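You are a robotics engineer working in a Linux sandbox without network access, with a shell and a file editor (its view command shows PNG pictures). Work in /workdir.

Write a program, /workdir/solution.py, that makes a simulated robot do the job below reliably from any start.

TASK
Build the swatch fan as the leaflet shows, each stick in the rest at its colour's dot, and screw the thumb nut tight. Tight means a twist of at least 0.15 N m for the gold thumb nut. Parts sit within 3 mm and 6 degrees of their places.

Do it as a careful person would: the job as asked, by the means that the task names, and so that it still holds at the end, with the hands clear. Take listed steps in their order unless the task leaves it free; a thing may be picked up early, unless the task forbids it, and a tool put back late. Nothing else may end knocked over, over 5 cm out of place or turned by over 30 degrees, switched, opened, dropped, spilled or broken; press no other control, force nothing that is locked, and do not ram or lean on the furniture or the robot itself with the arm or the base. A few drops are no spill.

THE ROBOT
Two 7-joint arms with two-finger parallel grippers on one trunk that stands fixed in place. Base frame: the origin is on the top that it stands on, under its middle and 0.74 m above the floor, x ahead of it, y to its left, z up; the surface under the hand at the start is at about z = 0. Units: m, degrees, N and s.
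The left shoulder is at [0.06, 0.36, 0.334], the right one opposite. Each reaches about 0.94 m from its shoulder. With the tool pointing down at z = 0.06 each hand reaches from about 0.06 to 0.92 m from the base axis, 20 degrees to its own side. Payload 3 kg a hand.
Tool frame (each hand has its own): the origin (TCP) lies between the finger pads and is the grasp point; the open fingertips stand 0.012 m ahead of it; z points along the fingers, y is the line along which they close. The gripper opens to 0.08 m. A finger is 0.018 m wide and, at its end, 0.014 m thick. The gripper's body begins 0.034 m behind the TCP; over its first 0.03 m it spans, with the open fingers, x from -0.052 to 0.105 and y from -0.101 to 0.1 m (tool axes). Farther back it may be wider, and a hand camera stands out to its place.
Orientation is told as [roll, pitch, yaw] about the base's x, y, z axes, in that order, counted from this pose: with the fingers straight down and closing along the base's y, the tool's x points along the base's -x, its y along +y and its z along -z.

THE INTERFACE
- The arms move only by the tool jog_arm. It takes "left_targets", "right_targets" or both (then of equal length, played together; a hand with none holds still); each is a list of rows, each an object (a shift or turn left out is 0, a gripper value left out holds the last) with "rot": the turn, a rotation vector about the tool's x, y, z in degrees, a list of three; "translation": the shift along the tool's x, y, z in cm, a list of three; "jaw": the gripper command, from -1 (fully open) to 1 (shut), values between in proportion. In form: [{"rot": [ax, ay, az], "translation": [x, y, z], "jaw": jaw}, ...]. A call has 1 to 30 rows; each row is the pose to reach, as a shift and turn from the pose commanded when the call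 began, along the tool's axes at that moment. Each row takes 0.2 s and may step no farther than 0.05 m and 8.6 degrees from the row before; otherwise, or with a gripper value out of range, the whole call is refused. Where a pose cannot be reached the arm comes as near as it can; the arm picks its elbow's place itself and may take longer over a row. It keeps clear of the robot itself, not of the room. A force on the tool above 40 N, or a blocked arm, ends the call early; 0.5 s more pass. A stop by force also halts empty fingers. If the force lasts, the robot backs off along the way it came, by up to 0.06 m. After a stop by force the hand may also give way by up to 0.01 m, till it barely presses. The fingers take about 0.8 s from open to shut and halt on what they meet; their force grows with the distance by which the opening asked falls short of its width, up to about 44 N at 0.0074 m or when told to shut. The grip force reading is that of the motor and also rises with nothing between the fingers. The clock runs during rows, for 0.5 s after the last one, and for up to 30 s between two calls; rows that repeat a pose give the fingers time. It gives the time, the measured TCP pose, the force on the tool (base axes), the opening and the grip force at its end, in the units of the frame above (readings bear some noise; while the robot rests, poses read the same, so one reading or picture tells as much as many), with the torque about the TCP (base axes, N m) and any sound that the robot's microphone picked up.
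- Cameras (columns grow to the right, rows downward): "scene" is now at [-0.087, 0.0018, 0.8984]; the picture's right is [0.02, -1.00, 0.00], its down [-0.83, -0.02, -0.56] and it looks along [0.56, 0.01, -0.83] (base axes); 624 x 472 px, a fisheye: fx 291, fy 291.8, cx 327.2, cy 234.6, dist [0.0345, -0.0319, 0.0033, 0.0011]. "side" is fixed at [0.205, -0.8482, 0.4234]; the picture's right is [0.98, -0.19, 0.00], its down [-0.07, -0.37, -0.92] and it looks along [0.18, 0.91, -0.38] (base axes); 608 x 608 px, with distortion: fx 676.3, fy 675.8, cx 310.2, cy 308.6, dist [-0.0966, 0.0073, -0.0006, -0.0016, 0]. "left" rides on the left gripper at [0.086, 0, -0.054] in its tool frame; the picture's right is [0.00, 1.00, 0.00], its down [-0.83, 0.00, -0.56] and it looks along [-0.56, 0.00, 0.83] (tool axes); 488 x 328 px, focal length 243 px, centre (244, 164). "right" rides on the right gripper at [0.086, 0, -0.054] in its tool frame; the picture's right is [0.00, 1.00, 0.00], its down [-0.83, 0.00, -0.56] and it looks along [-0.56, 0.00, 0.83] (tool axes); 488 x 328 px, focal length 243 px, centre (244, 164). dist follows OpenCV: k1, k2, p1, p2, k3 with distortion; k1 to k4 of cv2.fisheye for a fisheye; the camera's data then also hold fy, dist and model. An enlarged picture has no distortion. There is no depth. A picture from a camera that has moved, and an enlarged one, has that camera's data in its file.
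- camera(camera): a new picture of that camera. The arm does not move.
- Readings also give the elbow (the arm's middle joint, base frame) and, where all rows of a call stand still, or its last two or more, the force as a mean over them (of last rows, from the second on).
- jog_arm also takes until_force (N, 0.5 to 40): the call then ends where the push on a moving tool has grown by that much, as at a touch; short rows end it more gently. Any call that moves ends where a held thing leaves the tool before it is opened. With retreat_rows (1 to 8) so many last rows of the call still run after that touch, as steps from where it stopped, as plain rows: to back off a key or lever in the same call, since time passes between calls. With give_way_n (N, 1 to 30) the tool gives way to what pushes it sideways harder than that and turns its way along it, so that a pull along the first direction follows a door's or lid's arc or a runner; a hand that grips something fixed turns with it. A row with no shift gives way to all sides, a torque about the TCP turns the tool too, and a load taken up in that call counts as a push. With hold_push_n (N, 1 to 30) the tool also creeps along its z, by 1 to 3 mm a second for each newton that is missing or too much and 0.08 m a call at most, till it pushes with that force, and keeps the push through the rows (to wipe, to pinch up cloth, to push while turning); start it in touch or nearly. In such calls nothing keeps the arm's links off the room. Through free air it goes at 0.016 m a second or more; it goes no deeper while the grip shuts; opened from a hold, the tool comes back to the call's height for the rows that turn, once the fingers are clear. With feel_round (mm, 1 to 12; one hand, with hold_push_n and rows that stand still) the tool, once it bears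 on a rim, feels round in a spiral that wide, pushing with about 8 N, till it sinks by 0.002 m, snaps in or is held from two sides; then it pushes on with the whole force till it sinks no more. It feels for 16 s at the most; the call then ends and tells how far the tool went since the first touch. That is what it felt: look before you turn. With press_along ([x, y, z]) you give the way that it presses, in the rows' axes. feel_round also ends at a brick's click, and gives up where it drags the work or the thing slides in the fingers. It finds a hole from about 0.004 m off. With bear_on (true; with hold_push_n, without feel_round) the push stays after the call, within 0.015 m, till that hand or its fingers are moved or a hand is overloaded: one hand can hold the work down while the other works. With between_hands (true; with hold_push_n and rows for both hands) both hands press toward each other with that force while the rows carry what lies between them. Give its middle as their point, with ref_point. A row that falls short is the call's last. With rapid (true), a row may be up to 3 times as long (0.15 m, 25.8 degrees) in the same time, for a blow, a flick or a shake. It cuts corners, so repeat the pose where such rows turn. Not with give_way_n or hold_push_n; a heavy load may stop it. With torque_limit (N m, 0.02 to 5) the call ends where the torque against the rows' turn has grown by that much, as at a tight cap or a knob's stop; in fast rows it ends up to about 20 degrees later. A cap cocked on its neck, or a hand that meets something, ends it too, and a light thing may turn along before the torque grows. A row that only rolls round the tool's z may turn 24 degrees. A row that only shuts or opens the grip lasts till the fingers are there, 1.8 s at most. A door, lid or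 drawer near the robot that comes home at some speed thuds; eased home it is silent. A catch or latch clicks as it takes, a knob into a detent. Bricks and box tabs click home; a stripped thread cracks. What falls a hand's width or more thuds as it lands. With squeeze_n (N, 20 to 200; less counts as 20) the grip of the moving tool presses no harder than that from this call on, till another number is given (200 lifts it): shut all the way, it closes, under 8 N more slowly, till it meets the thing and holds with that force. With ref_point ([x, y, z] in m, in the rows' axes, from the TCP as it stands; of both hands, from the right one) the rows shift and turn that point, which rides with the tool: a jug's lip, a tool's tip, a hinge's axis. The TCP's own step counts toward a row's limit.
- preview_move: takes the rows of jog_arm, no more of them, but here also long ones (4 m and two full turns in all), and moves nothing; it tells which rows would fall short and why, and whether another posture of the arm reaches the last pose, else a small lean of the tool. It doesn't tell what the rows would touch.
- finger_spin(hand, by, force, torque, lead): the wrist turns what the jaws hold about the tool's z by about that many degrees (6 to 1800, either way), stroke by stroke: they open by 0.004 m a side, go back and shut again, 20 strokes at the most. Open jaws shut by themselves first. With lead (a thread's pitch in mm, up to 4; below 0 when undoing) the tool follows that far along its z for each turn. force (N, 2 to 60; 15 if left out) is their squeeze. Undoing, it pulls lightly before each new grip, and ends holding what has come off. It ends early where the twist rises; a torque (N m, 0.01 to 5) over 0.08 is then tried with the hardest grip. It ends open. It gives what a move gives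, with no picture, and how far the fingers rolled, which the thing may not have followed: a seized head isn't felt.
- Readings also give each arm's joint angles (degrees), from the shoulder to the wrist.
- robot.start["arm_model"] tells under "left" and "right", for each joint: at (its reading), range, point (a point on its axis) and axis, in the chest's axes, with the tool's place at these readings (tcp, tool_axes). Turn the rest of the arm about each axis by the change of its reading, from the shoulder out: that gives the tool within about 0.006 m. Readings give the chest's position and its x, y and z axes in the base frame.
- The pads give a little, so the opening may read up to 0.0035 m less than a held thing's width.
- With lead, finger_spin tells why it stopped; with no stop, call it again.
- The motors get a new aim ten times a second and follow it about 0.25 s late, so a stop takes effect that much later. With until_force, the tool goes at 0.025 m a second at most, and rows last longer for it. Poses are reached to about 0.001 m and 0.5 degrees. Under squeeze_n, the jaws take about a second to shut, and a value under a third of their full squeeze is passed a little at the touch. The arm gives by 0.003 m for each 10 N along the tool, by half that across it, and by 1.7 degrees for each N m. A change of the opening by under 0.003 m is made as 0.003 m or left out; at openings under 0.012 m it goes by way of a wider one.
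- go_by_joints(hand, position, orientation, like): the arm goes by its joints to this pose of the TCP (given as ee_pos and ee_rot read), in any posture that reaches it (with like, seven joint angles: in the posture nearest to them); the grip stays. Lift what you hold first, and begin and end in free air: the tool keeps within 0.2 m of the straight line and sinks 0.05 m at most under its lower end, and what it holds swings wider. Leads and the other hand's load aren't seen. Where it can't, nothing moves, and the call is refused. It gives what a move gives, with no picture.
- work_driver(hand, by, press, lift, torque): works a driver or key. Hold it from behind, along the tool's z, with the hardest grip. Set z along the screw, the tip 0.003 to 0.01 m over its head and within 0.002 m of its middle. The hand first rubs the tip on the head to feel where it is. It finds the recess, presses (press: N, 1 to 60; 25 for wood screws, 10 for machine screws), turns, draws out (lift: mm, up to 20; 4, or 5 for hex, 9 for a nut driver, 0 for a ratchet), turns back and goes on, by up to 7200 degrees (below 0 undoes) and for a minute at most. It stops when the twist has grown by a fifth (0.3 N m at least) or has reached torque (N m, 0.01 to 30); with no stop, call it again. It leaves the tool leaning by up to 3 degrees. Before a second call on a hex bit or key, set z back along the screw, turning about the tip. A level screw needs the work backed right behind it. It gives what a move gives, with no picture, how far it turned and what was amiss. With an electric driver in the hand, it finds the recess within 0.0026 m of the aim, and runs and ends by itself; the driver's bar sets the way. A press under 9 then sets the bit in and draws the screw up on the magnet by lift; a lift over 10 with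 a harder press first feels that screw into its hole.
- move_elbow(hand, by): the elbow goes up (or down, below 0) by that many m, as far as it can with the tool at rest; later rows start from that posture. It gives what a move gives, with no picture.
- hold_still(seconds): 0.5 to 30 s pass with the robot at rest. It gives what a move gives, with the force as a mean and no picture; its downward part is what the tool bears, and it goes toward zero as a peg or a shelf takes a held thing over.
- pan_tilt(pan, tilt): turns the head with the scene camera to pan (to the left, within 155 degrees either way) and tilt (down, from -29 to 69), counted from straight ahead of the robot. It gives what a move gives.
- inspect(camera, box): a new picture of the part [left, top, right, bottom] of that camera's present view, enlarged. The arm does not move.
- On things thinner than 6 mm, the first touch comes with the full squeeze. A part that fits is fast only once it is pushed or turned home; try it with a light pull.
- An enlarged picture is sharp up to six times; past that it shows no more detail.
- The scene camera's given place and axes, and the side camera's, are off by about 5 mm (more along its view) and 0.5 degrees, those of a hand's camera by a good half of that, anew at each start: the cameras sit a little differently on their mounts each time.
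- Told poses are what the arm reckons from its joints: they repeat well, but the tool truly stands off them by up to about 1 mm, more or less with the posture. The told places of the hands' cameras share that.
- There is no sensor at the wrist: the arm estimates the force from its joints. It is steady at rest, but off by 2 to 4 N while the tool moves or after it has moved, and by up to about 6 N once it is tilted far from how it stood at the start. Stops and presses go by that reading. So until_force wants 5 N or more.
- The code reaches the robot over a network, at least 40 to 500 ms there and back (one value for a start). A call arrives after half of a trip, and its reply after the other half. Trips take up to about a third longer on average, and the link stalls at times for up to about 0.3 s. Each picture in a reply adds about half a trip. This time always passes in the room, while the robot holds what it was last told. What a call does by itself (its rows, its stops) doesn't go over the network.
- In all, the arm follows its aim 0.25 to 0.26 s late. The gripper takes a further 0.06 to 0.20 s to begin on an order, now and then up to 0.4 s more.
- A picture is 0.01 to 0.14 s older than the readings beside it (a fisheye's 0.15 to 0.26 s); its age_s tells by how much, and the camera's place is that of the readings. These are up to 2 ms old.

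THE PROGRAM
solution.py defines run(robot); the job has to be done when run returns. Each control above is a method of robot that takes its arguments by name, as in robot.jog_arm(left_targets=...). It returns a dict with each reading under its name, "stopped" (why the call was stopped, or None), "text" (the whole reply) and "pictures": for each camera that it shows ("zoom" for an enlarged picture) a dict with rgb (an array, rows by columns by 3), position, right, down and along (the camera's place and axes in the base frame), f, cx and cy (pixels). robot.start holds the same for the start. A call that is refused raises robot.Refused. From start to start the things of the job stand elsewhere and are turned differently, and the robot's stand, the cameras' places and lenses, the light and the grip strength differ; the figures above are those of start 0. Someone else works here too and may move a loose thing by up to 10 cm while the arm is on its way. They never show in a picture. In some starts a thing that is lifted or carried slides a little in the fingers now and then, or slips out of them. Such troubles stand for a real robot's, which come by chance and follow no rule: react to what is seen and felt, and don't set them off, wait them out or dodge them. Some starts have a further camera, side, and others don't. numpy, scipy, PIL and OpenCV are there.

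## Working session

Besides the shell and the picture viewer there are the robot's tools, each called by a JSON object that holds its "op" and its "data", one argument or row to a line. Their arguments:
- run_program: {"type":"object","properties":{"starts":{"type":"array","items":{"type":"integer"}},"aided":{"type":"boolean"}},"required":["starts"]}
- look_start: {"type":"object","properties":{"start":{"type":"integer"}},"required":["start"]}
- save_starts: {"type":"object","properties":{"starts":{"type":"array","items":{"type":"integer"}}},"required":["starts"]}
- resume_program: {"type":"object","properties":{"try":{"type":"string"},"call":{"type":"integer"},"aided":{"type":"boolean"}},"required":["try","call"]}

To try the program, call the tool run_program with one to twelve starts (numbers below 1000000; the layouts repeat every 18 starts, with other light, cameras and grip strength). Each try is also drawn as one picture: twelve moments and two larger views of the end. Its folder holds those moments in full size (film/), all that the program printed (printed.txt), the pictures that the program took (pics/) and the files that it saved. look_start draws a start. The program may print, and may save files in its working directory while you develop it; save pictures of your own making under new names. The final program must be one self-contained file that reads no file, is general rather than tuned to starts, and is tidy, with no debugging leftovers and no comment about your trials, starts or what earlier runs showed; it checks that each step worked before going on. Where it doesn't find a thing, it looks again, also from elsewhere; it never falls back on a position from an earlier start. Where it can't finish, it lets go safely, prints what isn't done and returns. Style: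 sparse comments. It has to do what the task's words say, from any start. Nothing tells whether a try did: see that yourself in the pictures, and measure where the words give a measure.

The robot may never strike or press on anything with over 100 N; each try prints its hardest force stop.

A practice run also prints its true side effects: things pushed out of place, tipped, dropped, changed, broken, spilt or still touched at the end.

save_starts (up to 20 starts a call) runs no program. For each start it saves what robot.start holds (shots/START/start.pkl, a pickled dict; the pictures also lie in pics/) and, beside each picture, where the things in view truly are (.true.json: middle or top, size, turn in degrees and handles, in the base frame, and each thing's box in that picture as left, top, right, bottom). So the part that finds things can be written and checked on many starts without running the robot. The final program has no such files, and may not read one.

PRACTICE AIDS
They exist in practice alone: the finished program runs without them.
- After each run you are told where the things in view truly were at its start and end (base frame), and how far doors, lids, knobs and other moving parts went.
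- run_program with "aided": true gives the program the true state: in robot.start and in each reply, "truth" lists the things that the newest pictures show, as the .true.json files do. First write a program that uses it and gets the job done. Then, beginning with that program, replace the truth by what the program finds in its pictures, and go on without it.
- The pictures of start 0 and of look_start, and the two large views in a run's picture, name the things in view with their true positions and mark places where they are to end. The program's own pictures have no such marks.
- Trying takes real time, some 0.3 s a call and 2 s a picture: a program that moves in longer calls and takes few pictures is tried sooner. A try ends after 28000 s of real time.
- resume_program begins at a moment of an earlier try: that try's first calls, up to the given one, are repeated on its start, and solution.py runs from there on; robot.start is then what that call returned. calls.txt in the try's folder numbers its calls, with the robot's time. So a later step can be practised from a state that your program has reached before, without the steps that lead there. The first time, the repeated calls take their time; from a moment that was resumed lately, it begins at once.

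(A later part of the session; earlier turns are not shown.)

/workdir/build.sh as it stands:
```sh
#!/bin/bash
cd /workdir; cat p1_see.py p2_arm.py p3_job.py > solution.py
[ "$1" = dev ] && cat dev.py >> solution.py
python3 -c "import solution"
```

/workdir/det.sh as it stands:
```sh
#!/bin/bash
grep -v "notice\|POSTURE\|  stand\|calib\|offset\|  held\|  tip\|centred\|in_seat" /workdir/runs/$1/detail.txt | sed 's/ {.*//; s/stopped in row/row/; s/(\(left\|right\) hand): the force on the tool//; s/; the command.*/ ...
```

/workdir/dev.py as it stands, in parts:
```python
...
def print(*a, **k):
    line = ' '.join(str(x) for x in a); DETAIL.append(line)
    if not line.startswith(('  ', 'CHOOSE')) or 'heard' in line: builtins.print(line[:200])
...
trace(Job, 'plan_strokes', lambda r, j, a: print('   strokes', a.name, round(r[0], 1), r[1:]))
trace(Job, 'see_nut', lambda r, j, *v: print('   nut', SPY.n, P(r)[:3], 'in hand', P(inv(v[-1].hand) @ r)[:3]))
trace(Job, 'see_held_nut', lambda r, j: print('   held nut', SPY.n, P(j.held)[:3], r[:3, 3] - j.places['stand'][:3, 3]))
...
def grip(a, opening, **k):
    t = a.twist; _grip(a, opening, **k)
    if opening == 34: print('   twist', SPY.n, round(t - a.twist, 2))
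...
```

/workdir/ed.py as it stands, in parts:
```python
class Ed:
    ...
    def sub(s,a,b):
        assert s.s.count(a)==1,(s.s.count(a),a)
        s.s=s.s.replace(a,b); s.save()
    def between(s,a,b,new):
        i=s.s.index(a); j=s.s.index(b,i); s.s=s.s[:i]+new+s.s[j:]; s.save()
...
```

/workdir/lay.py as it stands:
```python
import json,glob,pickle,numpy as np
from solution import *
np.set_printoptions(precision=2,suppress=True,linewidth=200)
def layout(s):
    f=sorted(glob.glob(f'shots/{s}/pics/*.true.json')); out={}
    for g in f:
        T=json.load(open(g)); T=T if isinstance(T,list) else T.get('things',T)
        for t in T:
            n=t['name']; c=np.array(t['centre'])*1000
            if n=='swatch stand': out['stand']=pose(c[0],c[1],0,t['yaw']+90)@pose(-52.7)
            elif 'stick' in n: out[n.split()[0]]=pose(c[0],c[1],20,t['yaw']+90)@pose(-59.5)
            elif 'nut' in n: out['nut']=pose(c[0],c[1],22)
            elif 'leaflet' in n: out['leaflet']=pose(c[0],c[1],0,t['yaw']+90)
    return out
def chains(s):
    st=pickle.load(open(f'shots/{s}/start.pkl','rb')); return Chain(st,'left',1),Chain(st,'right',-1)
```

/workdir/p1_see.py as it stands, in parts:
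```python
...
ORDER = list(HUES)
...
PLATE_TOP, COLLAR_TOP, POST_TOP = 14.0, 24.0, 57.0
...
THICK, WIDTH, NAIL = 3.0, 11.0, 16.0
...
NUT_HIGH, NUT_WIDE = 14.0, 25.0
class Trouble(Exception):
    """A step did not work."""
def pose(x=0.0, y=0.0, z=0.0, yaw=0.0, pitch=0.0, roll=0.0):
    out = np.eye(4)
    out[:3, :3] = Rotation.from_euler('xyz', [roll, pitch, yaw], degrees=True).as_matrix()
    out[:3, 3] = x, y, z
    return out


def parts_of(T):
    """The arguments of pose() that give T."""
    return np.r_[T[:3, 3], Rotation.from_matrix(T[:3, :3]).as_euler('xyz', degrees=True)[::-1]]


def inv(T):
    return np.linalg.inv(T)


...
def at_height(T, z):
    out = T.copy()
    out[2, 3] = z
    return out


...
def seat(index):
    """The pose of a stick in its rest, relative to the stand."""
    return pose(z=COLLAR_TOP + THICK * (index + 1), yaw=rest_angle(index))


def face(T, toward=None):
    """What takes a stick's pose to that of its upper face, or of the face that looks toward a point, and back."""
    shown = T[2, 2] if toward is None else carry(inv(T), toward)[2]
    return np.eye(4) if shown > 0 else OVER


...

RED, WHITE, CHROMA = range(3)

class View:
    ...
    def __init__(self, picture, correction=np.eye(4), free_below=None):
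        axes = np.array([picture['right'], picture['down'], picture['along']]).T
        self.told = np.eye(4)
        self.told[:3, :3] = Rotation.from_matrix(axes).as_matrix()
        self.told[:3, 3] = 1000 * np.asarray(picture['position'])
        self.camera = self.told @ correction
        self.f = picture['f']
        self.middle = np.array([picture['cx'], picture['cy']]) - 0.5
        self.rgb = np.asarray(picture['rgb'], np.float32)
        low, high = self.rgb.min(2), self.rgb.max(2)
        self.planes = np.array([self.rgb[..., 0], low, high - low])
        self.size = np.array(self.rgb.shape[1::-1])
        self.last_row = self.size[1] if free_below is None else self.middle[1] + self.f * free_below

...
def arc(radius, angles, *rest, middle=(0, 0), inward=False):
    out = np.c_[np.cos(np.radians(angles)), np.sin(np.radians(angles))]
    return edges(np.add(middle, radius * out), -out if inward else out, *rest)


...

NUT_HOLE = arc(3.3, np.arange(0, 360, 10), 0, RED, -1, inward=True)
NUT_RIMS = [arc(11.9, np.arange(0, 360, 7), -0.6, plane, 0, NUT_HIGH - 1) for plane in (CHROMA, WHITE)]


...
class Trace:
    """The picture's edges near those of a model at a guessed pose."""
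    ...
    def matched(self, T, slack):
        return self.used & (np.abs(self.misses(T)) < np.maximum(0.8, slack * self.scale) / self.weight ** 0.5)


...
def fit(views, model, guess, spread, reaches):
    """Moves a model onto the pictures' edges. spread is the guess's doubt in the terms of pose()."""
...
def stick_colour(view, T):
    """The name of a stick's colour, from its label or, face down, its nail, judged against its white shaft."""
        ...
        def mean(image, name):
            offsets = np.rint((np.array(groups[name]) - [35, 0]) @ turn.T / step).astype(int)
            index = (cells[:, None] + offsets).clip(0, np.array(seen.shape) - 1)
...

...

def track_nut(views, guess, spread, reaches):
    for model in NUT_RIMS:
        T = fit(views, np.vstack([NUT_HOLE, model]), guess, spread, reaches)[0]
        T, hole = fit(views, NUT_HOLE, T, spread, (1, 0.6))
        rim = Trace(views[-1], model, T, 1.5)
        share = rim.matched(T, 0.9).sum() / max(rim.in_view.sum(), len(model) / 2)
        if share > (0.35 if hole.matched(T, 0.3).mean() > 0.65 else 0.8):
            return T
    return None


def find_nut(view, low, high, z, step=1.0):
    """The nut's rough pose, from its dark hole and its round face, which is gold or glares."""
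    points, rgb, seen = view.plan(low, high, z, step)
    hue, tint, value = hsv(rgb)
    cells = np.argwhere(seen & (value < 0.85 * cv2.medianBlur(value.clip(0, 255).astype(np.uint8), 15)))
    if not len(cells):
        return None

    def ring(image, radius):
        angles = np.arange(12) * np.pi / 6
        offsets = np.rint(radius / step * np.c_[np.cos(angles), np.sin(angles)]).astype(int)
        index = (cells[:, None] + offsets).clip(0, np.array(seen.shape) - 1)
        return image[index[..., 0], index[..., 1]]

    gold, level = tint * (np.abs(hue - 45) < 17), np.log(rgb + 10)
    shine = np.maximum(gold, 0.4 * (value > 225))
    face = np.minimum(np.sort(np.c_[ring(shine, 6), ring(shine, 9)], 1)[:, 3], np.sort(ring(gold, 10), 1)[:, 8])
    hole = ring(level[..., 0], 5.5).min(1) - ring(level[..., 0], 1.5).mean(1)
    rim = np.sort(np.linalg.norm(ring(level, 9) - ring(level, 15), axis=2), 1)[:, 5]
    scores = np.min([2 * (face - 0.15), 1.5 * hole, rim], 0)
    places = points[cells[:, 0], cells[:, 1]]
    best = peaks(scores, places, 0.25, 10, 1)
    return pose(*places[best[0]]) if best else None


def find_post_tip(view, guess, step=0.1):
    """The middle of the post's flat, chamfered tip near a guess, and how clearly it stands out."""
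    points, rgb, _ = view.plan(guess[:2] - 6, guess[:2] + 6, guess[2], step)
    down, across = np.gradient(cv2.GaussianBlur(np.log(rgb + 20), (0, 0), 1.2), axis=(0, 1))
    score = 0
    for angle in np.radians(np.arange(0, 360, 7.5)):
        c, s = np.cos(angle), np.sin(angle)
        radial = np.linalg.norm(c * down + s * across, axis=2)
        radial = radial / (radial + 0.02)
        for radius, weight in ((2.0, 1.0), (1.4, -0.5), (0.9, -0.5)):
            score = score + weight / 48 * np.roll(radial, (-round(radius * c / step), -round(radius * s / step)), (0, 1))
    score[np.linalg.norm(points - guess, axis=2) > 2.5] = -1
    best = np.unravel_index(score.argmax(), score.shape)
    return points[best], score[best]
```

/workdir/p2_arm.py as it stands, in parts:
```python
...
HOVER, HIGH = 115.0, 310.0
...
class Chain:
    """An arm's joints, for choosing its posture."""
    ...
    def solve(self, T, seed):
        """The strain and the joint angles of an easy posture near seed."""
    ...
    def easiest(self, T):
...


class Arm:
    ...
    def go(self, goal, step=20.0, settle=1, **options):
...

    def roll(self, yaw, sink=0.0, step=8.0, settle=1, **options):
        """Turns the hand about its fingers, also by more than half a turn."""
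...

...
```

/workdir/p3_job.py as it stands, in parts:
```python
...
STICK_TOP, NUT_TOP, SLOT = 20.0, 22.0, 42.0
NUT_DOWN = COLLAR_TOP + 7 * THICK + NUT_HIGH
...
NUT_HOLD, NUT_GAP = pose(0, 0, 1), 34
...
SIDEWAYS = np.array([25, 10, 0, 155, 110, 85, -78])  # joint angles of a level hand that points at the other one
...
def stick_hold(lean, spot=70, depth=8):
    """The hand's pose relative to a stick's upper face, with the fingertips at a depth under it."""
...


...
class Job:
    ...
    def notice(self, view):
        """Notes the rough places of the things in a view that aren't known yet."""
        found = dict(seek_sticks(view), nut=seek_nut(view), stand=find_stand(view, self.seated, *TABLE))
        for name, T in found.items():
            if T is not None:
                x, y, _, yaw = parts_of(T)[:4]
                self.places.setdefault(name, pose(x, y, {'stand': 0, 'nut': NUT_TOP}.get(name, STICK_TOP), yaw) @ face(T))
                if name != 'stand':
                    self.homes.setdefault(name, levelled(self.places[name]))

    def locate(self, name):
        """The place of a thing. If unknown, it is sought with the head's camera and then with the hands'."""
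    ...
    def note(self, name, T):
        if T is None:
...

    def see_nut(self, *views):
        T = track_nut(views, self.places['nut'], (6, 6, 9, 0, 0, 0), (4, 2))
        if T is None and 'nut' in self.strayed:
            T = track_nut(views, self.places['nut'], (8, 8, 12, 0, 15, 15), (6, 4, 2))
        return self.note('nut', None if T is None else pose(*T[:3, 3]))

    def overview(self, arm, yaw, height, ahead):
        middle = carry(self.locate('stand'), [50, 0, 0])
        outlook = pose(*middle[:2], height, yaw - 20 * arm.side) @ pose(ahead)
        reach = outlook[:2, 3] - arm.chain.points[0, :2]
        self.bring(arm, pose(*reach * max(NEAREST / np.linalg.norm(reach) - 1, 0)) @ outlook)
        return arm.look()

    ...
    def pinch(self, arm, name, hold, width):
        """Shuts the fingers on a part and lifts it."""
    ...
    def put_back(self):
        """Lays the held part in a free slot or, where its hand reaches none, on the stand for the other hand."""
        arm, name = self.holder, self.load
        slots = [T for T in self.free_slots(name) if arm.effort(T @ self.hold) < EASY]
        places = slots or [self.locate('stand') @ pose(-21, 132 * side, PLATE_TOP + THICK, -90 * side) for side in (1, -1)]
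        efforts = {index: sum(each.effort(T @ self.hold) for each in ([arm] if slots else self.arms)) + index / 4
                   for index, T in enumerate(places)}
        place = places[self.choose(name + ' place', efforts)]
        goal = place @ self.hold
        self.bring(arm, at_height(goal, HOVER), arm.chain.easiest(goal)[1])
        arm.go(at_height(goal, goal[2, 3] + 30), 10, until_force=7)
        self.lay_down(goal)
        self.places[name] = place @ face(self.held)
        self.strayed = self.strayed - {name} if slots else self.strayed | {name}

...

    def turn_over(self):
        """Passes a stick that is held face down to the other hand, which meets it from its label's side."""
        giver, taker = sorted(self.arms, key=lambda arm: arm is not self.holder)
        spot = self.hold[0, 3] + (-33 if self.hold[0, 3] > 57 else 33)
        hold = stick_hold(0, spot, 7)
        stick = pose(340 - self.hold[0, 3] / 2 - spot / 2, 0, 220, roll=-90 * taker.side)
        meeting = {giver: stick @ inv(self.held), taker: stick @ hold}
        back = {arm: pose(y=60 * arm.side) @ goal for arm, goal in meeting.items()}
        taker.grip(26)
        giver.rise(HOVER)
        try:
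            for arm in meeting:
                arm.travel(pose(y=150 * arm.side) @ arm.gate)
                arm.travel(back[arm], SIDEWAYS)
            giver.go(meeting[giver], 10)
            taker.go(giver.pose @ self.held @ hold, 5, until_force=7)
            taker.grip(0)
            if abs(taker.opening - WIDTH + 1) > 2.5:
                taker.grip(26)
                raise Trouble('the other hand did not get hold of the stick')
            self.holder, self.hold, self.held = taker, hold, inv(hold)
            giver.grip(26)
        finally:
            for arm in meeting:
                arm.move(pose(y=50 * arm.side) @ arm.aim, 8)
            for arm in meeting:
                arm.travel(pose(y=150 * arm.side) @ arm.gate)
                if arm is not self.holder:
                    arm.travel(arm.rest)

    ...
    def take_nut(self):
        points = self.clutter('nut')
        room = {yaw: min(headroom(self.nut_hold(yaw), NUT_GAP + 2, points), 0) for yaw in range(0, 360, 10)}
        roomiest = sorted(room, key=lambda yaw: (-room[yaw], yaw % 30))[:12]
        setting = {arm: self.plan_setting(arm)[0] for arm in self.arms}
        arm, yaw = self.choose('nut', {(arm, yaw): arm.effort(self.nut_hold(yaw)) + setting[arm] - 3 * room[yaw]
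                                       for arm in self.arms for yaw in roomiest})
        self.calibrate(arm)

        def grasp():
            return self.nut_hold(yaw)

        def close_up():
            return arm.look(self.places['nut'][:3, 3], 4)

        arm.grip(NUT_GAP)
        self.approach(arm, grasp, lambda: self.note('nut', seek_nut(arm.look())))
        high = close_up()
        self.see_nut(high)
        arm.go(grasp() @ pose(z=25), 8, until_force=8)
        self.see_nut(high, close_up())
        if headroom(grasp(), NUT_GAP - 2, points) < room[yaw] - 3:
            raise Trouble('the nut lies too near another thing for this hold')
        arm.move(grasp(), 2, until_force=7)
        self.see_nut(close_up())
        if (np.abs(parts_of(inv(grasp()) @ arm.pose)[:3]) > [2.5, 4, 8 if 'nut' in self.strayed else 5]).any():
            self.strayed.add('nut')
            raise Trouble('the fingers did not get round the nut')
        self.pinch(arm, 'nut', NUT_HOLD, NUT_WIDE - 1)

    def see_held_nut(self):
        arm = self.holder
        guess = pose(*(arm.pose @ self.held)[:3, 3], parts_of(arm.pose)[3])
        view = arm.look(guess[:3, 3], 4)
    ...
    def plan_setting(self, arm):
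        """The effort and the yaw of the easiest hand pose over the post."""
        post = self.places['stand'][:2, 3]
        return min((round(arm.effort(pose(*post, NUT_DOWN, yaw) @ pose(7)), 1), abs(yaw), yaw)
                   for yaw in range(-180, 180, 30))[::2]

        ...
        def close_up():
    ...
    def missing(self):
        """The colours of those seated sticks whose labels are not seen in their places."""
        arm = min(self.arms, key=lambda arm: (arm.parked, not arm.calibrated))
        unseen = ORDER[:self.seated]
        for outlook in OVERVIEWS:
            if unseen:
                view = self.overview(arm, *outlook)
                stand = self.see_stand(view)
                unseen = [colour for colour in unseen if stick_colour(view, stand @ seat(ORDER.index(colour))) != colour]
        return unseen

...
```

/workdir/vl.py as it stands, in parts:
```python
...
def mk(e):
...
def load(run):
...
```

```bash
cd /workdir && cat > e.py <<'E'
from ed import Ed
e=Ed('p1_see.py')
e.sub("RED, WHITE, CHROMA = range(3)","RED, GREEN, WHITE, CHROMA = range(4)")
e.sub("np.array([self.rgb[..., 0], low, high - low])","np.array([self.rgb[..., 0], self.rgb[..., 1], low, high - low])")
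e.sub("""NUT_HOLE = arc(3.3, np.arange(0, 360, 10), 0, RED, -1, inward=True)
NUT_RIMS = [arc(11.9, np.arange(0, 360, 7), -0.6, plane, 0, NUT_HIGH - 1) for plane in (CHROMA, WHITE)]
""","""# Each end of the nut: pairs of its sharp inner circles and its knurled rim.
ROUND = np.arange(0, 360, 8)
NUT_FACE = [(arc(3.3, ROUND, 0, GREEN, -1, inward=True), arc(11.9, ROUND, -0.6, plane, 0, 9))
            for plane in (CHROMA, WHITE)]
NUT_FOOT = [(np.vstack([arc(radius, ROUND, 0, GREEN, 0) for radius in (4.3, 8)]), arc(11.9, ROUND, -4.6, WHITE, 0, 9))]
""")
e.between("def track_nut(","def find_nut(",'''def track_nut(views, guess, spread, reaches, end=NUT_FACE):
    """The middle of the nut's upper end near a guess, or None."""
    for circles, knurl in end:
        T = fit(views, np.vstack([circles, knurl]), guess, spread, reaches)[0]
        T, inner = fit(views, circles, T, spread, (1, 0.6))
        rim = Trace(views[-1], knurl, T, 1.5)
        if inner.matched(T, 0.3).mean() + rim.matched(T, 0.9).sum() / max(rim.in_view.sum(), len(knurl) / 2) > 1.45:
            return T
    return None


''')
e.sub("""            score = score + weight / 48 * np.roll(radial, (-round(radius * c / step), -round(radius * s / step)), (0, 1))
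""","""            shift = -round(radius * c / step), -round(radius * s / step)
            score = score + weight / 48 * np.roll(radial, shift, (0, 1))
""")
e=Ed('p3_job.py')
e.between("    def see_nut(self","    def overview(",'''    def see_nut(self, *views):
        """Notes the nut's place. Tells whether it lies upside down, as it may once it has been touched."""
        touched = 'nut' in self.handled | self.strayed
        for tilt, end in product((0, 15), (NUT_FOOT, NUT_FACE)) if touched else [(0, NUT_FACE)]:
            T = track_nut(views, self.places['nut'], (6, 6, 9, 0, tilt, tilt), (6, 4, 2) if tilt else (4, 2), end)
            if T is not None:
                break
        self.note('nut', None if T is None else pose(*T[:3, 3]))
        return end is NUT_FOOT

''')
e.between("    def turn_over(self","        back = {arm:",'''    def turn_over(self):
        """Passes a part that is held upside down to the other hand, which meets it from the other side."""
        giver, taker = sorted(self.arms, key=lambda arm: arm is not self.holder)
        if self.load == 'nut':
            held, hold = pose(*self.held[:3, 3], 90 * giver.side) @ pose(z=-NUT_HIGH, roll=180), NUT_HOLD
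        else:
            held, hold = self.held, stick_hold(0, self.hold[0, 3] + (-33 if self.hold[0, 3] > 57 else 33), 7)
        width = (NUT_WIDE if self.load == 'nut' else WIDTH) - 1
        part = pose(340 - self.hold[0, 3] / 2 - hold[0, 3] / 2, 0, 220, roll=-90 * taker.side)
        meeting = {giver: part @ inv(held), taker: part @ hold}
''')
e.sub("        taker.grip(26)\n        giver.rise","        taker.grip(width + 16)\n        giver.rise")
e.sub("taker.go(giver.pose @ self.held @ hold,","taker.go(giver.pose @ held @ hold,")
e.sub("""            if abs(taker.opening - WIDTH + 1) > 2.5:
                taker.grip(26)
                raise Trouble('the other hand did not get hold of the stick')
""","""            if abs(taker.opening - width) > 2.5:
                taker.grip(width + 16)
                raise Trouble('the other hand did not get hold of it')
""")
e.sub("giver.grip(26)","giver.grip(width + 16)")
e.sub("""        self.see_nut(close_up())
        if (np.abs""","""        upside_down = self.see_nut(close_up())
        if (np.abs""")
e.sub("""        self.pinch(arm, 'nut', NUT_HOLD, NUT_WIDE - 1)
""","""        self.pinch(arm, 'nut', NUT_HOLD, NUT_WIDE - 1)
        if upside_down:
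            self.strayed.add('nut')
            self.turn_over()
""")
e.sub("""                self.places.setdefault(name, pose(x, y, {'stand': 0, 'nut': NUT_TOP}.get(name, STICK_TOP), yaw) @ face(T))
""","""                z = {'stand': 0, 'nut': NUT_TOP}.get(name, STICK_TOP)
                self.places.setdefault(name, pose(x, y, z, yaw) @ face(T))
""")
e.sub("""        places = slots or [self.locate('stand') @ pose(-21, 132 * side, PLATE_TOP + THICK, -90 * side) for side in (1, -1)]
""","""        places = slots or [self.locate('stand') @ pose(-21, 132 * side, PLATE_TOP + THICK, -90 * side)
                           for side in (1, -1)]
""")
e.sub("""                unseen = [colour for colour in unseen if stick_colour(view, stand @ seat(ORDER.index(colour))) != colour]
""","""                unseen = [name for name in unseen if stick_colour(view, stand @ seat(ORDER.index(name))) != name]
""")
E
cat ed.py; python3 e.py && sed -i "s/print('   nut', SPY.n, P(r)\[:3\], 'in hand', P(inv(v\[-1\].hand) @ r)\[:3\])/print('   nut', SPY.n, P(j.places['nut'])[:3], 'in hand', P(inv(v[-1].hand) @ j.places['nut'])[:3], 'OVER' if r else '')/" dev.py && ./build.sh && cat > an43.py <<'E'
from vl import *
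import pickle
st=pickle.load(open('shots/0/start.pkl','rb'))
for name,side in (('left',1),('right',-1)):
    c=Chain(st,name,side)
    for sgn in (1,-1):
        held=pose(0,0,-1,90*sgn*side)@pose(z=-NUT_HIGH,roll=180)
        part=pose(340,0,220,roll=90*side)
        T=part@inv(held)
        s,q=c.solve(pose(y=60*side)@T,SIDEWAYS); s2,q2=c.solve(T,q)
        print(name,sgn,'x axis',T[:3,0],'z',T[:3,2],T[:3,3],round(s,1),q.round(),round(s2,1),q2.round())
    print(c.easiest(pose(340,150*side,HIGH))[1].round())
E
python3 an43.py
```

```text
class Ed:
    def __init__(s,f): s.f=f; s.s=open(f).read()
    def sub(s,a,b):
        assert s.s.count(a)==1,(s.s.count(a),a)
        s.s=s.s.replace(a,b); s.save()
    def between(s,a,b,new):
        i=s.s.index(a); j=s.s.index(b,i); s.s=s.s[:i]+new+s.s[j:]; s.save()
    def save(s): open(s.f,'w').write(s.s)
left 1 x axis [0. 0. 1.] z [ 0.  1. -0.] [340.  15. 220.] 5.1 [  17.   -0.   -0.  164.  106.   85. -164.] 5.5 [  27.    3.    1.  160.  117.   82. -164.]
left -1 x axis [ 0. -0. -1.] z [ 0.  1. -0.] [340.  15. 220.] 5.1 [ 17.  -0.  -0. 164. 106.  85.  16.] 5.5 [ 27.   3.   1. 160. 117.  82.  16.]
[ 35. -34.   2. 155.   1.  59.  36.]
right 1 x axis [ 0. -0.  1.] z [ 0. -1. -0.] [340. -15. 220.] 5.1 [  17.   -0.   -0.  164.  106.   85. -164.] 5.5 [  27.    3.    1.  160.  117.   82. -164.]
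right -1 x axis [ 0.  0. -1.] z [ 0. -1. -0.] [340. -15. 220.] 5.1 [ 17.  -0.  -0. 164. 106.  85.  16.] 5.5 [ 27.   3.   1. 160. 117.  82.  16.]
[ 35. -34.   2. 155.   1.  59.  36.]
```

```bash
cd /workdir && sed -i 's/pose(\*self.held\[:3, 3\], 90 \* giver.side)/pose(*self.held[:3, 3], -90 * giver.side)/' p3_job.py && ./build.sh && cat > an44.py <<'E'
from vl import *
from collections import Counter
D=pickle.load(open('nutviews.pkl','rb'))
rng=np.random.default_rng(1); C=Counter()
for run,n,kind,T0,e in D:
    e=dict(e); e['rgb']=cv2.imdecode(e['rgb'],1); v=mk(e)
    if kind=='lying':
        over=run=='035_start5' and n>1000 or run=='034_start9' and n>40
        g=T0@pose(*rng.normal(0,1.5,2),0)
        for tilt,end in product((0,15),(NUT_FOOT,NUT_FACE)):
            T=track_nut([v],g,(6,6,9,0,tilt,tilt),(6,4,2) if tilt else (4,2),end)
            if T is not None: break
        key=('over' if over else 'up',None if T is None else (tilt,end is NUT_FOOT))
        if key not in (('up',(0,False)),('over',(0,True))): print(run,n,key,None if T is None else parts_of(T))
    elif 'held' in kind:
        T=track_nut([v],T0@pose(rng.normal(0,1),0,0),(3,.5,1,0,0,0),(4,2)); key=kind,T is not None
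    else:
        for z in (62,65,59,71):
            T=track_nut([v],at_height(T0,z),(.6,.6,2,0,0,0),(3,2))
            if T is not None: break
        key=kind,T is not None
        if T is not None and kind=='post' and abs(T[2,3]-T0[2,3])>.7: print('z',run,n,T[2,3],T0[2,3])
    C[key]+=1
print(C)
E
python3 an44.py; python3 mkresume.py 035_start5:nut:1
```

```text
z 023_start27 330 64.39841978692615 65.29
z 023_start35 352 65.1074402649941 64.3
034_start12 157 ('up', (15, False)) [ 277.22 -157.46   15.63    0.28    6.19   35.19]
034_start12 176 ('up', (15, False)) [ 277.16 -157.59   15.82    0.08    6.27   35.33]
034_start12 195 ('up', (15, False)) [ 277.29 -158.77   16.43    0.29    6.73   34.41]
034_start12 197 ('up', (15, False)) [ 277.37 -157.54   14.57   -1.13   -8.31   25.36]
034_start12 199 ('up', (15, False)) [ 277.22 -159.64   16.57   -0.67    6.49   34.24]
034_start3 217 ('up', (15, False)) [ 276.38 -379.85   21.63   -0.     -0.04   -0.24]
034_start9 57 ('over', None) None
034_start9 59 ('over', None) None
034_start9 64 ('over', None) None
034_start9 66 ('over', None) None
034_start9 68 ('over', None) None
034_start9 89 ('over', None) None
034_start9 91 ('over', (15, True)) [244.76 -73.09  18.48  -0.87 -14.51  47.9 ]
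034_start9 114 ('over', None) None
034_start9 132 ('over', None) None
034_start9 134 ('over', None) None
035_start5 1103 ('over', (0, False)) [297.47 -45.76  11.79   0.     0.     0.  ]
035_start5 1318 ('over', (0, False)) [295.53 -90.1   21.77   0.     0.     0.  ]
040_start112 284 ('up', None) None
Counter({('up', (0, False)): 269, ('post', True): 242, ('held', True): 89, ('nopost', False): 60, ('over', (0, True)): 36, ('noheld', True): 11, ('nopost', True): 9, ('over', None): 9, ('up', (15, False)): 6, ('over', (0, False)): 2, ('over', (15, True)): 1, ('noheld', False): 1, ('up', None): 1})
035_start5 nut call 991 t 1746.0
```

```bash
cd /workdir && cat > an45.py <<'E'
from vl import *
from collections import Counter
D=pickle.load(open('nutviews.pkl','rb'))
def tn(views, guess, spread, reaches, end, fine):
    for circles, knurl in end:
        T = fit(views, np.vstack([circles, knurl]), guess, spread, reaches)[0]
        T, inner = fit(views, circles, T, spread, fine)
        rim = Trace(views[-1], knurl, T, 1.5)
        if inner.matched(T, 0.3).mean() + rim.matched(T, 0.9).sum() / max(rim.in_view.sum(), len(knurl) / 2) > 1.45:
            return T
V=[]
for run,n,kind,T0,e in D:
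    if kind!='lying' or run=='034_start9' or run=='034_start12': continue
    if run in('034_start3','035_start6','034_start8') and n%3: continue
    e=dict(e); e['rgb']=cv2.imdecode(e['rgb'],1); V.append((run,n,T0,mk(e)))
for reaches,fine in (((4,2),(1,.6)),((4,2),(2,1,.6)),((6,4,2),(1,.6)),((5,3,2),(2,1,.6))):
    rng=np.random.default_rng(1); C=Counter()
    for run,n,T0,v in V:
        over=run=='035_start5' and n>1000
        for k in range(3):
            g=T0@pose(*rng.normal(0,2,2),0)
            for end in (NUT_FOOT,NUT_FACE):
                T=tn([v],g,(6,6,9,0,0,0),reaches,end,fine)
                if T is not None: break
            C['over' if over else 'up',None if T is None else end is NUT_FOOT]+=1
    print(reaches,fine,sorted(C.items(),key=str))
E
time python3 an45.py
```

```text
(4, 2) (1, 0.6) [(('over', False), 11), (('over', None), 29), (('over', True), 74), (('up', False), 446), (('up', None), 10)]
(4, 2) (2, 1, 0.6) [(('over', False), 11), (('over', None), 29), (('over', True), 74), (('up', False), 446), (('up', None), 10)]
(6, 4, 2) (1, 0.6) [(('over', False), 10), (('over', None), 17), (('over', True), 87), (('up', False), 454), (('up', None), 2)]
(5, 3, 2) (2, 1, 0.6) [(('over', False), 10), (('over', None), 22), (('over', True), 82), (('up', False), 451), (('up', None), 5)]
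real	2m26.718s
user	2m23.650s
sys	0m1.466s
```

```bash
cd /workdir && cat > e.py <<'E'
from ed import Ed
e=Ed('p3_job.py')
e.sub("(6, 4, 2) if tilt else (4, 2), end)","(6, 4, 2), end)")
e.sub("        self.see_nut(high, close_up())\n","        upside_down = self.see_nut(high, close_up())\n")
e.sub("upside_down = self.see_nut(close_up())","upside_down |= self.see_nut(close_up())")
E
python3 e.py; python3 mkresume.py 035_start5:nut:1
```

```text
035_start5 nut call 991 t 1746.0
```

{"op": "resume_program", "data": {
  "try": "035_start5",
  "call": 991
}}

```text
start 5: the program ran to its end; ended at 1746 s after 2 calls; force stops 1, the hardest at 40 N; side effects: none; picture: runs/041_start5/film.png
truly, at the start (base frame, m): swatch stand middle [0.322, 0.115, 0.028], turned -93.0 degrees; purple display stick middle [0.339, 0.358, 0.019], turned -91.0 degrees; blue display stick middle [0.299, -0.132, 0.019], turned -89.0 degrees; teal display stick middle [0.3, -0.174, 0.019], turned -89.0 degrees; green display stick middle [0.341, 0.442, 0.019], turned -91.0 degrees; yellow display stick middle [0.338, 0.316, 0.019], turned -91.0 degrees; orange display stick middle [0.299, -0.09, 0.019], turned -89.0 degrees; red display stick middle [0.34, 0.4, 0.019], turned -91.0 degrees; gold thumb nut middle [0.296, -0.216, 0.015], turned 91.0 degrees; swatch fan leaflet middle [0.546, 0.028, 0.133], turned -93.0 degrees; parts board middle [0.34, 0.379, 0.009], turned -91.0 degrees; parts board middle [0.3, -0.153, 0.009], turned -89.0 degrees; purple towel middle [0.368, 0.614, 0.023], its own corners [[0.29, 0.678, 0.003], [0.362, 0.561, 0.002], [0.479, 0.557, 0.003], [0.333, 0.696, 0.011]], 25% lying open
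truly, at the end (base frame, m): swatch stand middle [0.323, 0.117, 0.028], turned -93.0 degrees; purple display stick middle [0.289, 0.175, 0.026], turned -18.0 degrees; blue display stick middle [0.31, 0.163, 0.029], turned -43.0 degrees; teal display stick middle [0.325, 0.142, 0.032], turned -68.0 degrees; green display stick middle [0.329, 0.117, 0.035], turned -93.0 degrees; yellow display stick middle [0.323, 0.092, 0.038], turned -118.0 degrees; orange display stick middle [0.306, 0.072, 0.041], turned -143.0 degrees; red display stick middle [0.283, 0.062, 0.044], turned -168.0 degrees; gold thumb nut middle [0.297, -0.047, 0.007], turned -121.0 degrees; parts board middle [0.3, -0.153, 0.009], turned -89.0 degrees; swatch fan leaflet middle [0.546, 0.028, 0.133], turned -93.0 degrees; parts board middle [0.34, 0.379, 0.009], turned -91.0 degrees; purple towel middle [0.368, 0.614, 0.023], its own corners [[0.29, 0.678, 0.003], [0.362, 0.561, 0.002], [0.479, 0.557, 0.003], [0.333, 0.696, 0.011]], 25% lying open
Traceback (most recent call last):
  File "solution.py", line 1510, in run
    try: _run(SPY)
         ~~~~^^^^^
  File "solution.py", line 1526, in _run
    try: j.recover(); (j.add_stick if j.seated
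END t None calls 2
```

```bash
cd /workdir && cat runs/041_start5/detail.txt; tail -3 runs/041_start5/calls.txt | cut -c1-200
```

```text
Traceback (most recent call last):
  File "solution.py", line 1510, in run
    try: _run(SPY)
         ~~~~^^^^^
  File "solution.py", line 1526, in _run
    try: j.recover(); (j.add_stick if j.seated < 7 else j.add_nut)()
                      ~~~~~~~~~~~~~~~~~~~~~~~~~~~~~~~~~~~~~~~~~~~~^^
  File "solution.py", line 1374, in add_nut
    self.tight = 'nut' in self.handled and self.drive_nut()
                                           ~~~~~~~~~~~~~~^^
  File "solution.py", line 1323, in drive_nut
    plans = {arm: self.plan_strokes(arm) for arm in self.arms}
                  ~~~~~~~~~~~~~~~~~^^^^^
  File "solution.py", line 1478, in g
    r = f(*a, **k); show(r, *a); return r
  File "solution.py", line 1302, in plan_strokes
    T = pose(*self.places['stand'][:2, 3], NUT_DOWN, -100 * arm.side)
              ~~~~~~~~~~~^^^^^^^^^
KeyError: 'stand'

END t None calls 2
991 1746.0 s jog_arm
992 1746.1 s camera
993 1746.3 s camera
```

```bash
cd /workdir && cat > e.py <<'E'
from ed import Ed
e=Ed('p3_job.py')
e.sub("T = pose(*self.places['stand'][:2, 3], NUT_DOWN, -100 * arm.side)","T = pose(*self.locate('stand')[:2, 3], NUT_DOWN, -100 * arm.side)")
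e.sub("post = self.places['stand'][:2, 3]","post = self.locate('stand')[:2, 3]")
E
python3 e.py; grep -n "places\['stand'\]" p3_job.py | cut -c1-140; python3 mkresume.py 035_start5:nut:1
```

```text
141:        T = track_stand(view, self.places['stand'], self.seated, (8, 8, 5, 3, 0, 0))
143:        self.places['stand'] = pose(*parts_of(T)[:2], 0, parts_of(T)[3])
147:        guess = carry(self.places['stand'], [0, 0, POST_TOP])
151:        self.places['stand'][:2, 3] = tip[:2]
200:        arm.correction, arm.calibrated, self.places['stand'] = correction, True, stand
232:            miss = (see() - self.places['stand'])[:2, 3]
366:            return self.places['stand'] @ at_height(seat(index), z) @ inv(self.held)
389:            eye = (stick() - self.places['stand'])[:3, 3]
397:        if not in_seat(self.places['stand'], stick(), index):
402:        goal = self.places['stand'] @ seat(index) @ self.hold
407:            stand = track_stand(view, self.places['stand'], index + 1, (4, 4, 3, 2, 0, 0))
408:            stand = self.places['stand'] if stand is None else stand
639:            return pose(*self.places['stand'][:2, 3], z, yaw) @ pose(*-self.held[:3, 3])
652:            nut = self.see_held_nut()[:3, 3] - self.places['stand'][:3, 3]
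676:            T = track_nut(views, at_height(self.places['stand'], z), (0.6, 0.6, 2, 0, 0, 0), (3, 2))
691:            return pose(*self.places['stand'][:2, 3], z, yaw)
704:        self.places['stand'][:2, 3] = nut[:2, 3]
035_start5 nut call 991 t 1746.0
```

{"op": "resume_program", "data": {
  "try": "035_start5",
  "call": 991
}}

```text
start 5: the program ran to its end; ended at 2332 s after 325 calls; force stops 0; side effects: none; picture: runs/042_start5/film.png
truly, at the start (base frame, m): swatch stand middle [0.322, 0.115, 0.028], turned -93.0 degrees; purple display stick middle [0.339, 0.358, 0.019], turned -91.0 degrees; blue display stick middle [0.299, -0.132, 0.019], turned -89.0 degrees; teal display stick middle [0.3, -0.174, 0.019], turned -89.0 degrees; green display stick middle [0.341, 0.442, 0.019], turned -91.0 degrees; yellow display stick middle [0.338, 0.316, 0.019], turned -91.0 degrees; orange display stick middle [0.299, -0.09, 0.019], turned -89.0 degrees; red display stick middle [0.34, 0.4, 0.019], turned -91.0 degrees; gold thumb nut middle [0.296, -0.216, 0.015], turned 91.0 degrees; swatch fan leaflet middle [0.546, 0.028, 0.133], turned -93.0 degrees; parts board middle [0.34, 0.379, 0.009], turned -91.0 degrees; parts board middle [0.3, -0.153, 0.009], turned -89.0 degrees; purple towel middle [0.368, 0.614, 0.023], its own corners [[0.29, 0.678, 0.003], [0.362, 0.561, 0.002], [0.479, 0.557, 0.003], [0.333, 0.696, 0.011]], 25% lying open
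truly, at the end (base frame, m): swatch stand middle [0.322, 0.116, 0.028], turned -93.0 degrees; purple display stick middle [0.288, 0.175, 0.026], turned -18.0 degrees; blue display stick middle [0.309, 0.162, 0.029], turned -43.0 degrees; teal display stick middle [0.324, 0.142, 0.032], turned -67.0 degrees; green display stick middle [0.328, 0.117, 0.035], turned -93.0 degrees; yellow display stick middle [0.322, 0.091, 0.038], turned -118.0 degrees; orange display stick middle [0.305, 0.072, 0.041], turned -143.0 degrees; red display stick middle [0.282, 0.061, 0.044], turned -169.0 degrees; gold thumb nut middle [0.269, 0.119, 0.052], turned 143.0 degrees; swatch fan leaflet middle [0.546, 0.028, 0.133], turned -93.0 degrees; parts board middle [0.34, 0.379, 0.009], turned -91.0 degrees; parts board middle [0.3, -0.153, 0.009], turned -89.0 degrees; purple towel middle [0.368, 0.614, 0.023], its own corners [[0.29, 0.678, 0.003], [0.362, 0.561, 0.002], [0.479, 0.557, 0.003], [0.333, 0.696, 0.011]], 25% lying open
solution.py:1478: UserWarning: Gimbal lock detected. Setting third angle to zero since it is not possible to uniquely determine all angles.
  r = f(*a, **k); show(r, *a); return r
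turned over 71
put back 77
RECOVERED
END t 2332.1 calls 325
```

```bash
cd /workdir && ./det.sh 042_start5 | grep -v strokes | head -60
```

```text
  # 24 jog_arm right 1784.1 [0.3176, 0.0974, 0.1749] [0.0, 0.0, 89.9]  F [1.1, 0.6, -1.6] 0.034 0.0 
   twist 24 -0.01
  # 28 jog_arm right 1792.0 [0.2703, 0.1196, 0.0878] [0.0, 0.1, -139.7]  F [1.2, 0.2, -0.1] 0.034 0.1 
  # 30 jog_arm right 1798.0 [0.2708, 0.1192, 0.0878] [0.0, 0.2, 20.1]  F [0.5, -0.6, -1.3] 0.034 0.0 
   nut on post 31 None
CHOOSE nut right 100
  # 32 jog_arm right 1801.6 [0.271, 0.1193, 0.0878] [0.0, 0.2, 20.2]  F [0.5, -0.4, -1.2] 0.034 0.0 
   twist 32 0.01
  # 33 jog_arm right 1802.8 [0.2711, 0.1195, 0.115] [0.0, 0.2, 20.2]  F [-0.2, 0.9, -1.2] 0.034 0.1 
   nut 39 [297.14 -46.36  13.84] in hand [   5.88    1.21 -101.27] OVER
  # 40 jog_arm right 1811.8 [0.2973, -0.0458, 0.0397] [0.0, 0.0, 99.9]  F [1.4, -0.4, -0.8] 0.034 0.0 
   nut 41 [297.14 -46.52  14.12] in hand [ -0.72   0.65 -25.78] OVER
  # 42 jog_arm right 1815.5 [0.2969, -0.0464, 0.0152] [0.0, 0.0, 99.9]  F [1.1, -0.6, -1.1] 0.034 0.2 
   nut 43 [297.14 -46.38  13.67] in hand [ 0.19  0.34 -1.52] OVER
  # 44 jog_arm right 1817.3 [0.2969, -0.0464, 0.0152] [0.0, 0.0, 99.9]  F [1.6, -0.5, -0.9] 0.0238 24.0 
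  # 45 jog_arm right 1819.6 [0.297, -0.0469, 0.0553] [0.0, 0.0, 99.9]  F [0.2, 0.5, -0.7] 0.0238 24.0 
   pinch 45 23.8 24.0
  # 46 jog_arm left 1822.2 [0.5692, 0.3608, 0.3297] [0.1, 0.0, 0.0]  F [-1.2, 0.9, -0.2] 0.04 0.1 
  # 47 jog_arm right 1823.6 [0.2965, -0.0472, 0.1151] [0.0, 0.0, 99.9]  F [0.4, 0.1, -1.5] 0.0238 24.4 
  # 58 jog_arm right 1841.7 [0.3399, -0.0155, 0.2198] [-39.0, 89.8, -129.0]  F [1.6, -1.7, -1.3] 0.0237 24.0 
  # 59 jog_arm left 1844.9 [0.3395, 0.0007, 0.2197] [-90.1, -0.1, 0.0]  F [2.4, 0.0, 0.1] 0.04 0.0 
  # 60 jog_arm left 1846.8 [0.3395, 0.0008, 0.22] [-90.2, 0.2, 0.1]  F [2.3, 0.5, 1.3] 0.0238 24.1 
  # 61 jog_arm right 1848.4 [0.3399, -0.0155, 0.2206] [-35.3, 89.8, -125.3]  F [3.5, -2.8, 0.0] 0.0398 0.1 
  # 62 jog_arm right 1850.6 [0.3399, -0.0655, 0.2199] [-33.8, 89.8, -123.8]  F [2.6, -2.1, -0.4] 0.0398 0.0 
  # 63 jog_arm left 1852.8 [0.3403, 0.051, 0.2195] [-90.2, 0.2, 0.1]  F [1.1, -2.7, -0.2] 0.0238 24.2 
turned over 71
CHOOSE nut place 0
  # 74 jog_arm left 1873.3 [0.2948, -0.09, 0.0531] [0.0, 0.1, 0.9]  F [-0.6, -0.4, -0.2] 0.0237 24.7 
  # 75 jog_arm left 1877.1 [0.2949, -0.0901, 0.0227] [0.0, 0.1, 0.9]  F [-1.3, 0.3, 0.8] 0.0237 23.5 
  # 76 jog_arm left 1878.7 [0.2949, -0.0901, 0.0227] [0.0, 0.1, 0.9]  F [-1.4, 0.3, 1.3] 0.0316 0.0 
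  # 77 jog_arm left 1882.0 [0.2943, -0.0898, 0.115] [0.0, 0.1, 0.9]  F [-1.3, -0.4, -1.1] 0.0316 0.0 
put back 77
  # 81 jog_arm right 1887.4 [0.5701, -0.3601, 0.3298] [0.0, 0.0, 0.0]  F [0.1, 0.7, -0.4] 0.0337 0.0 
   twist 81 0.05
  # 90 jog_arm right 1906.2 [0.2702, 0.1191, 0.0877] [0.0, 0.1, -139.6]  F [1.0, -1.0, -1.4] 0.0337 0.0 
  # 92 jog_arm right 1912.2 [0.2701, 0.1189, 0.0878] [0.1, 0.0, 20.4]  F [0.5, 0.6, -0.8] 0.0337 0.1 
   nut on post 93 None
CHOOSE nut right 150
  # 94 jog_arm right 1915.4 [0.2701, 0.119, 0.0879] [0.1, 0.0, 20.5]  F [0.3, 0.6, -0.7] 0.0337 0.1 
   twist 94 0.02
  # 95 jog_arm right 1916.7 [0.2705, 0.1191, 0.1148] [0.2, 0.0, 20.4]  F [0.7, -1.2, -1.3] 0.0337 0.1 
   nut 100 [294.82 -89.97  21.82] in hand [ -0.73  -0.01 -93.47] 
  # 101 jog_arm right 1926.2 [0.2951, -0.0899, 0.0482] [-0.1, -0.3, 150.1]  F [-0.1, 0.3, -0.5] 0.0337 0.0 
   nut 102 [295.07 -90.06  22.27] in hand [ -0.37   0.51 -26.02] 
  # 103 jog_arm right 1929.9 [0.2949, -0.0899, 0.0234] [-0.1, -0.3, 150.1]  F [1.7, 0.2, -1.8] 0.0337 0.1 
   nut 104 [294.68 -89.82  21.88] in hand [ 0.38  0.53 -1.64] 
  # 105 jog_arm right 1931.9 [0.2949, -0.0899, 0.0235] [-0.1, -0.3, 150.1]  F [1.9, 0.5, -1.7] 0.0237 24.2 
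  # 106 jog_arm right 1934.2 [0.2948, -0.0902, 0.063] [-0.1, -0.3, 150.1]  F [1.0, 0.2, -1.5] 0.0237 23.5 
   pinch 106 23.7 23.5
  # 108 jog_arm right 1936.1 [0.2944, -0.0902, 0.1152] [0.2, 0.0, 150.1]  F [0.5, 0.4, -1.7] 0.0237 24.0 
  # 112 jog_arm right 1945.1 [0.2846, 0.1191, 0.0841] [0.2, -0.1, 0.2]  F [0.3, -0.3, -1.6] 0.0237 23.5 
  # 115 jog_arm right 1947.2 [0.2707, 0.1191, 0.0847] [0.2, -0.1, 0.2]  F [0.5, -0.5, -2.2] 0.0237 24.1 
  # 116 jog_arm right 1949.4 [0.2704, 0.1193, 0.0768] [0.2, -0.1, 0.2]  F [-0.4, -0.9, -2.2] 0.0237 24.0 
  # 118 jog_arm right 1953.6 [0.2702, 0.1191, 0.0661] [0.1, 0.0, 0.2]  F [-0.6, -0.9, -0.5] 0.0237 24.1 
  # 120 jog_arm right 1955.4 [0.2705, 0.1199, 0.0656] [0.1, 0.0, 0.2]  F [0.2, -0.4, -1.1] 0.0337 0.1 
   twist 120 0.0
  # 121 jog_arm right 1957.7 [0.2707, 0.1192, 0.1151] [0.1, 0.0, 0.2]  F [2.1, 0.1, -1.0] 0.0337 0.0 
  # 122 jog_arm right 1959.1 [0.2706, 0.1192, 0.1151] [0.1, 0.0, 0.2]  F [2.1, 0.2, -0.9] 0.0337 0.1 
   twist 122 0.01
  # 126 jog_arm right 1969.2 [0.2702, 0.1188, 0.0879] [-0.1, 0.1, -139.8]  F [0.0, -0.8, -0.6] 0.0337 0.0 
```

View /workdir/runs/042_start5/film.png

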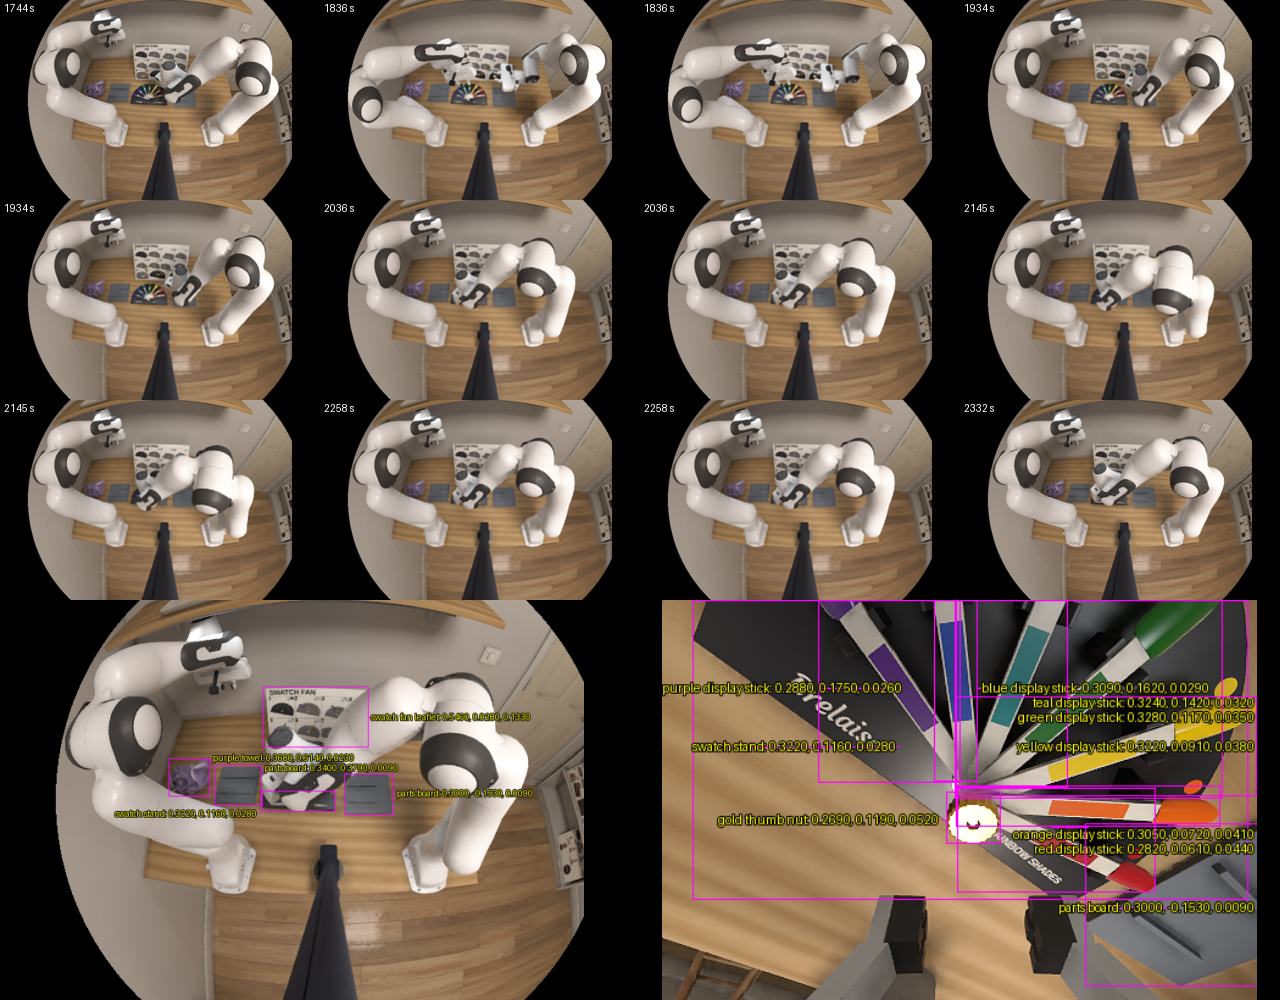

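```bash
cd /workdir && sed -i 's/pose(\*self.held\[:3, 3\], -90 \* giver.side)/pose(*self.held[:3, 3], -88 * giver.side)/' p3_job.py && ./build.sh dev
```

```text
(no output)
```

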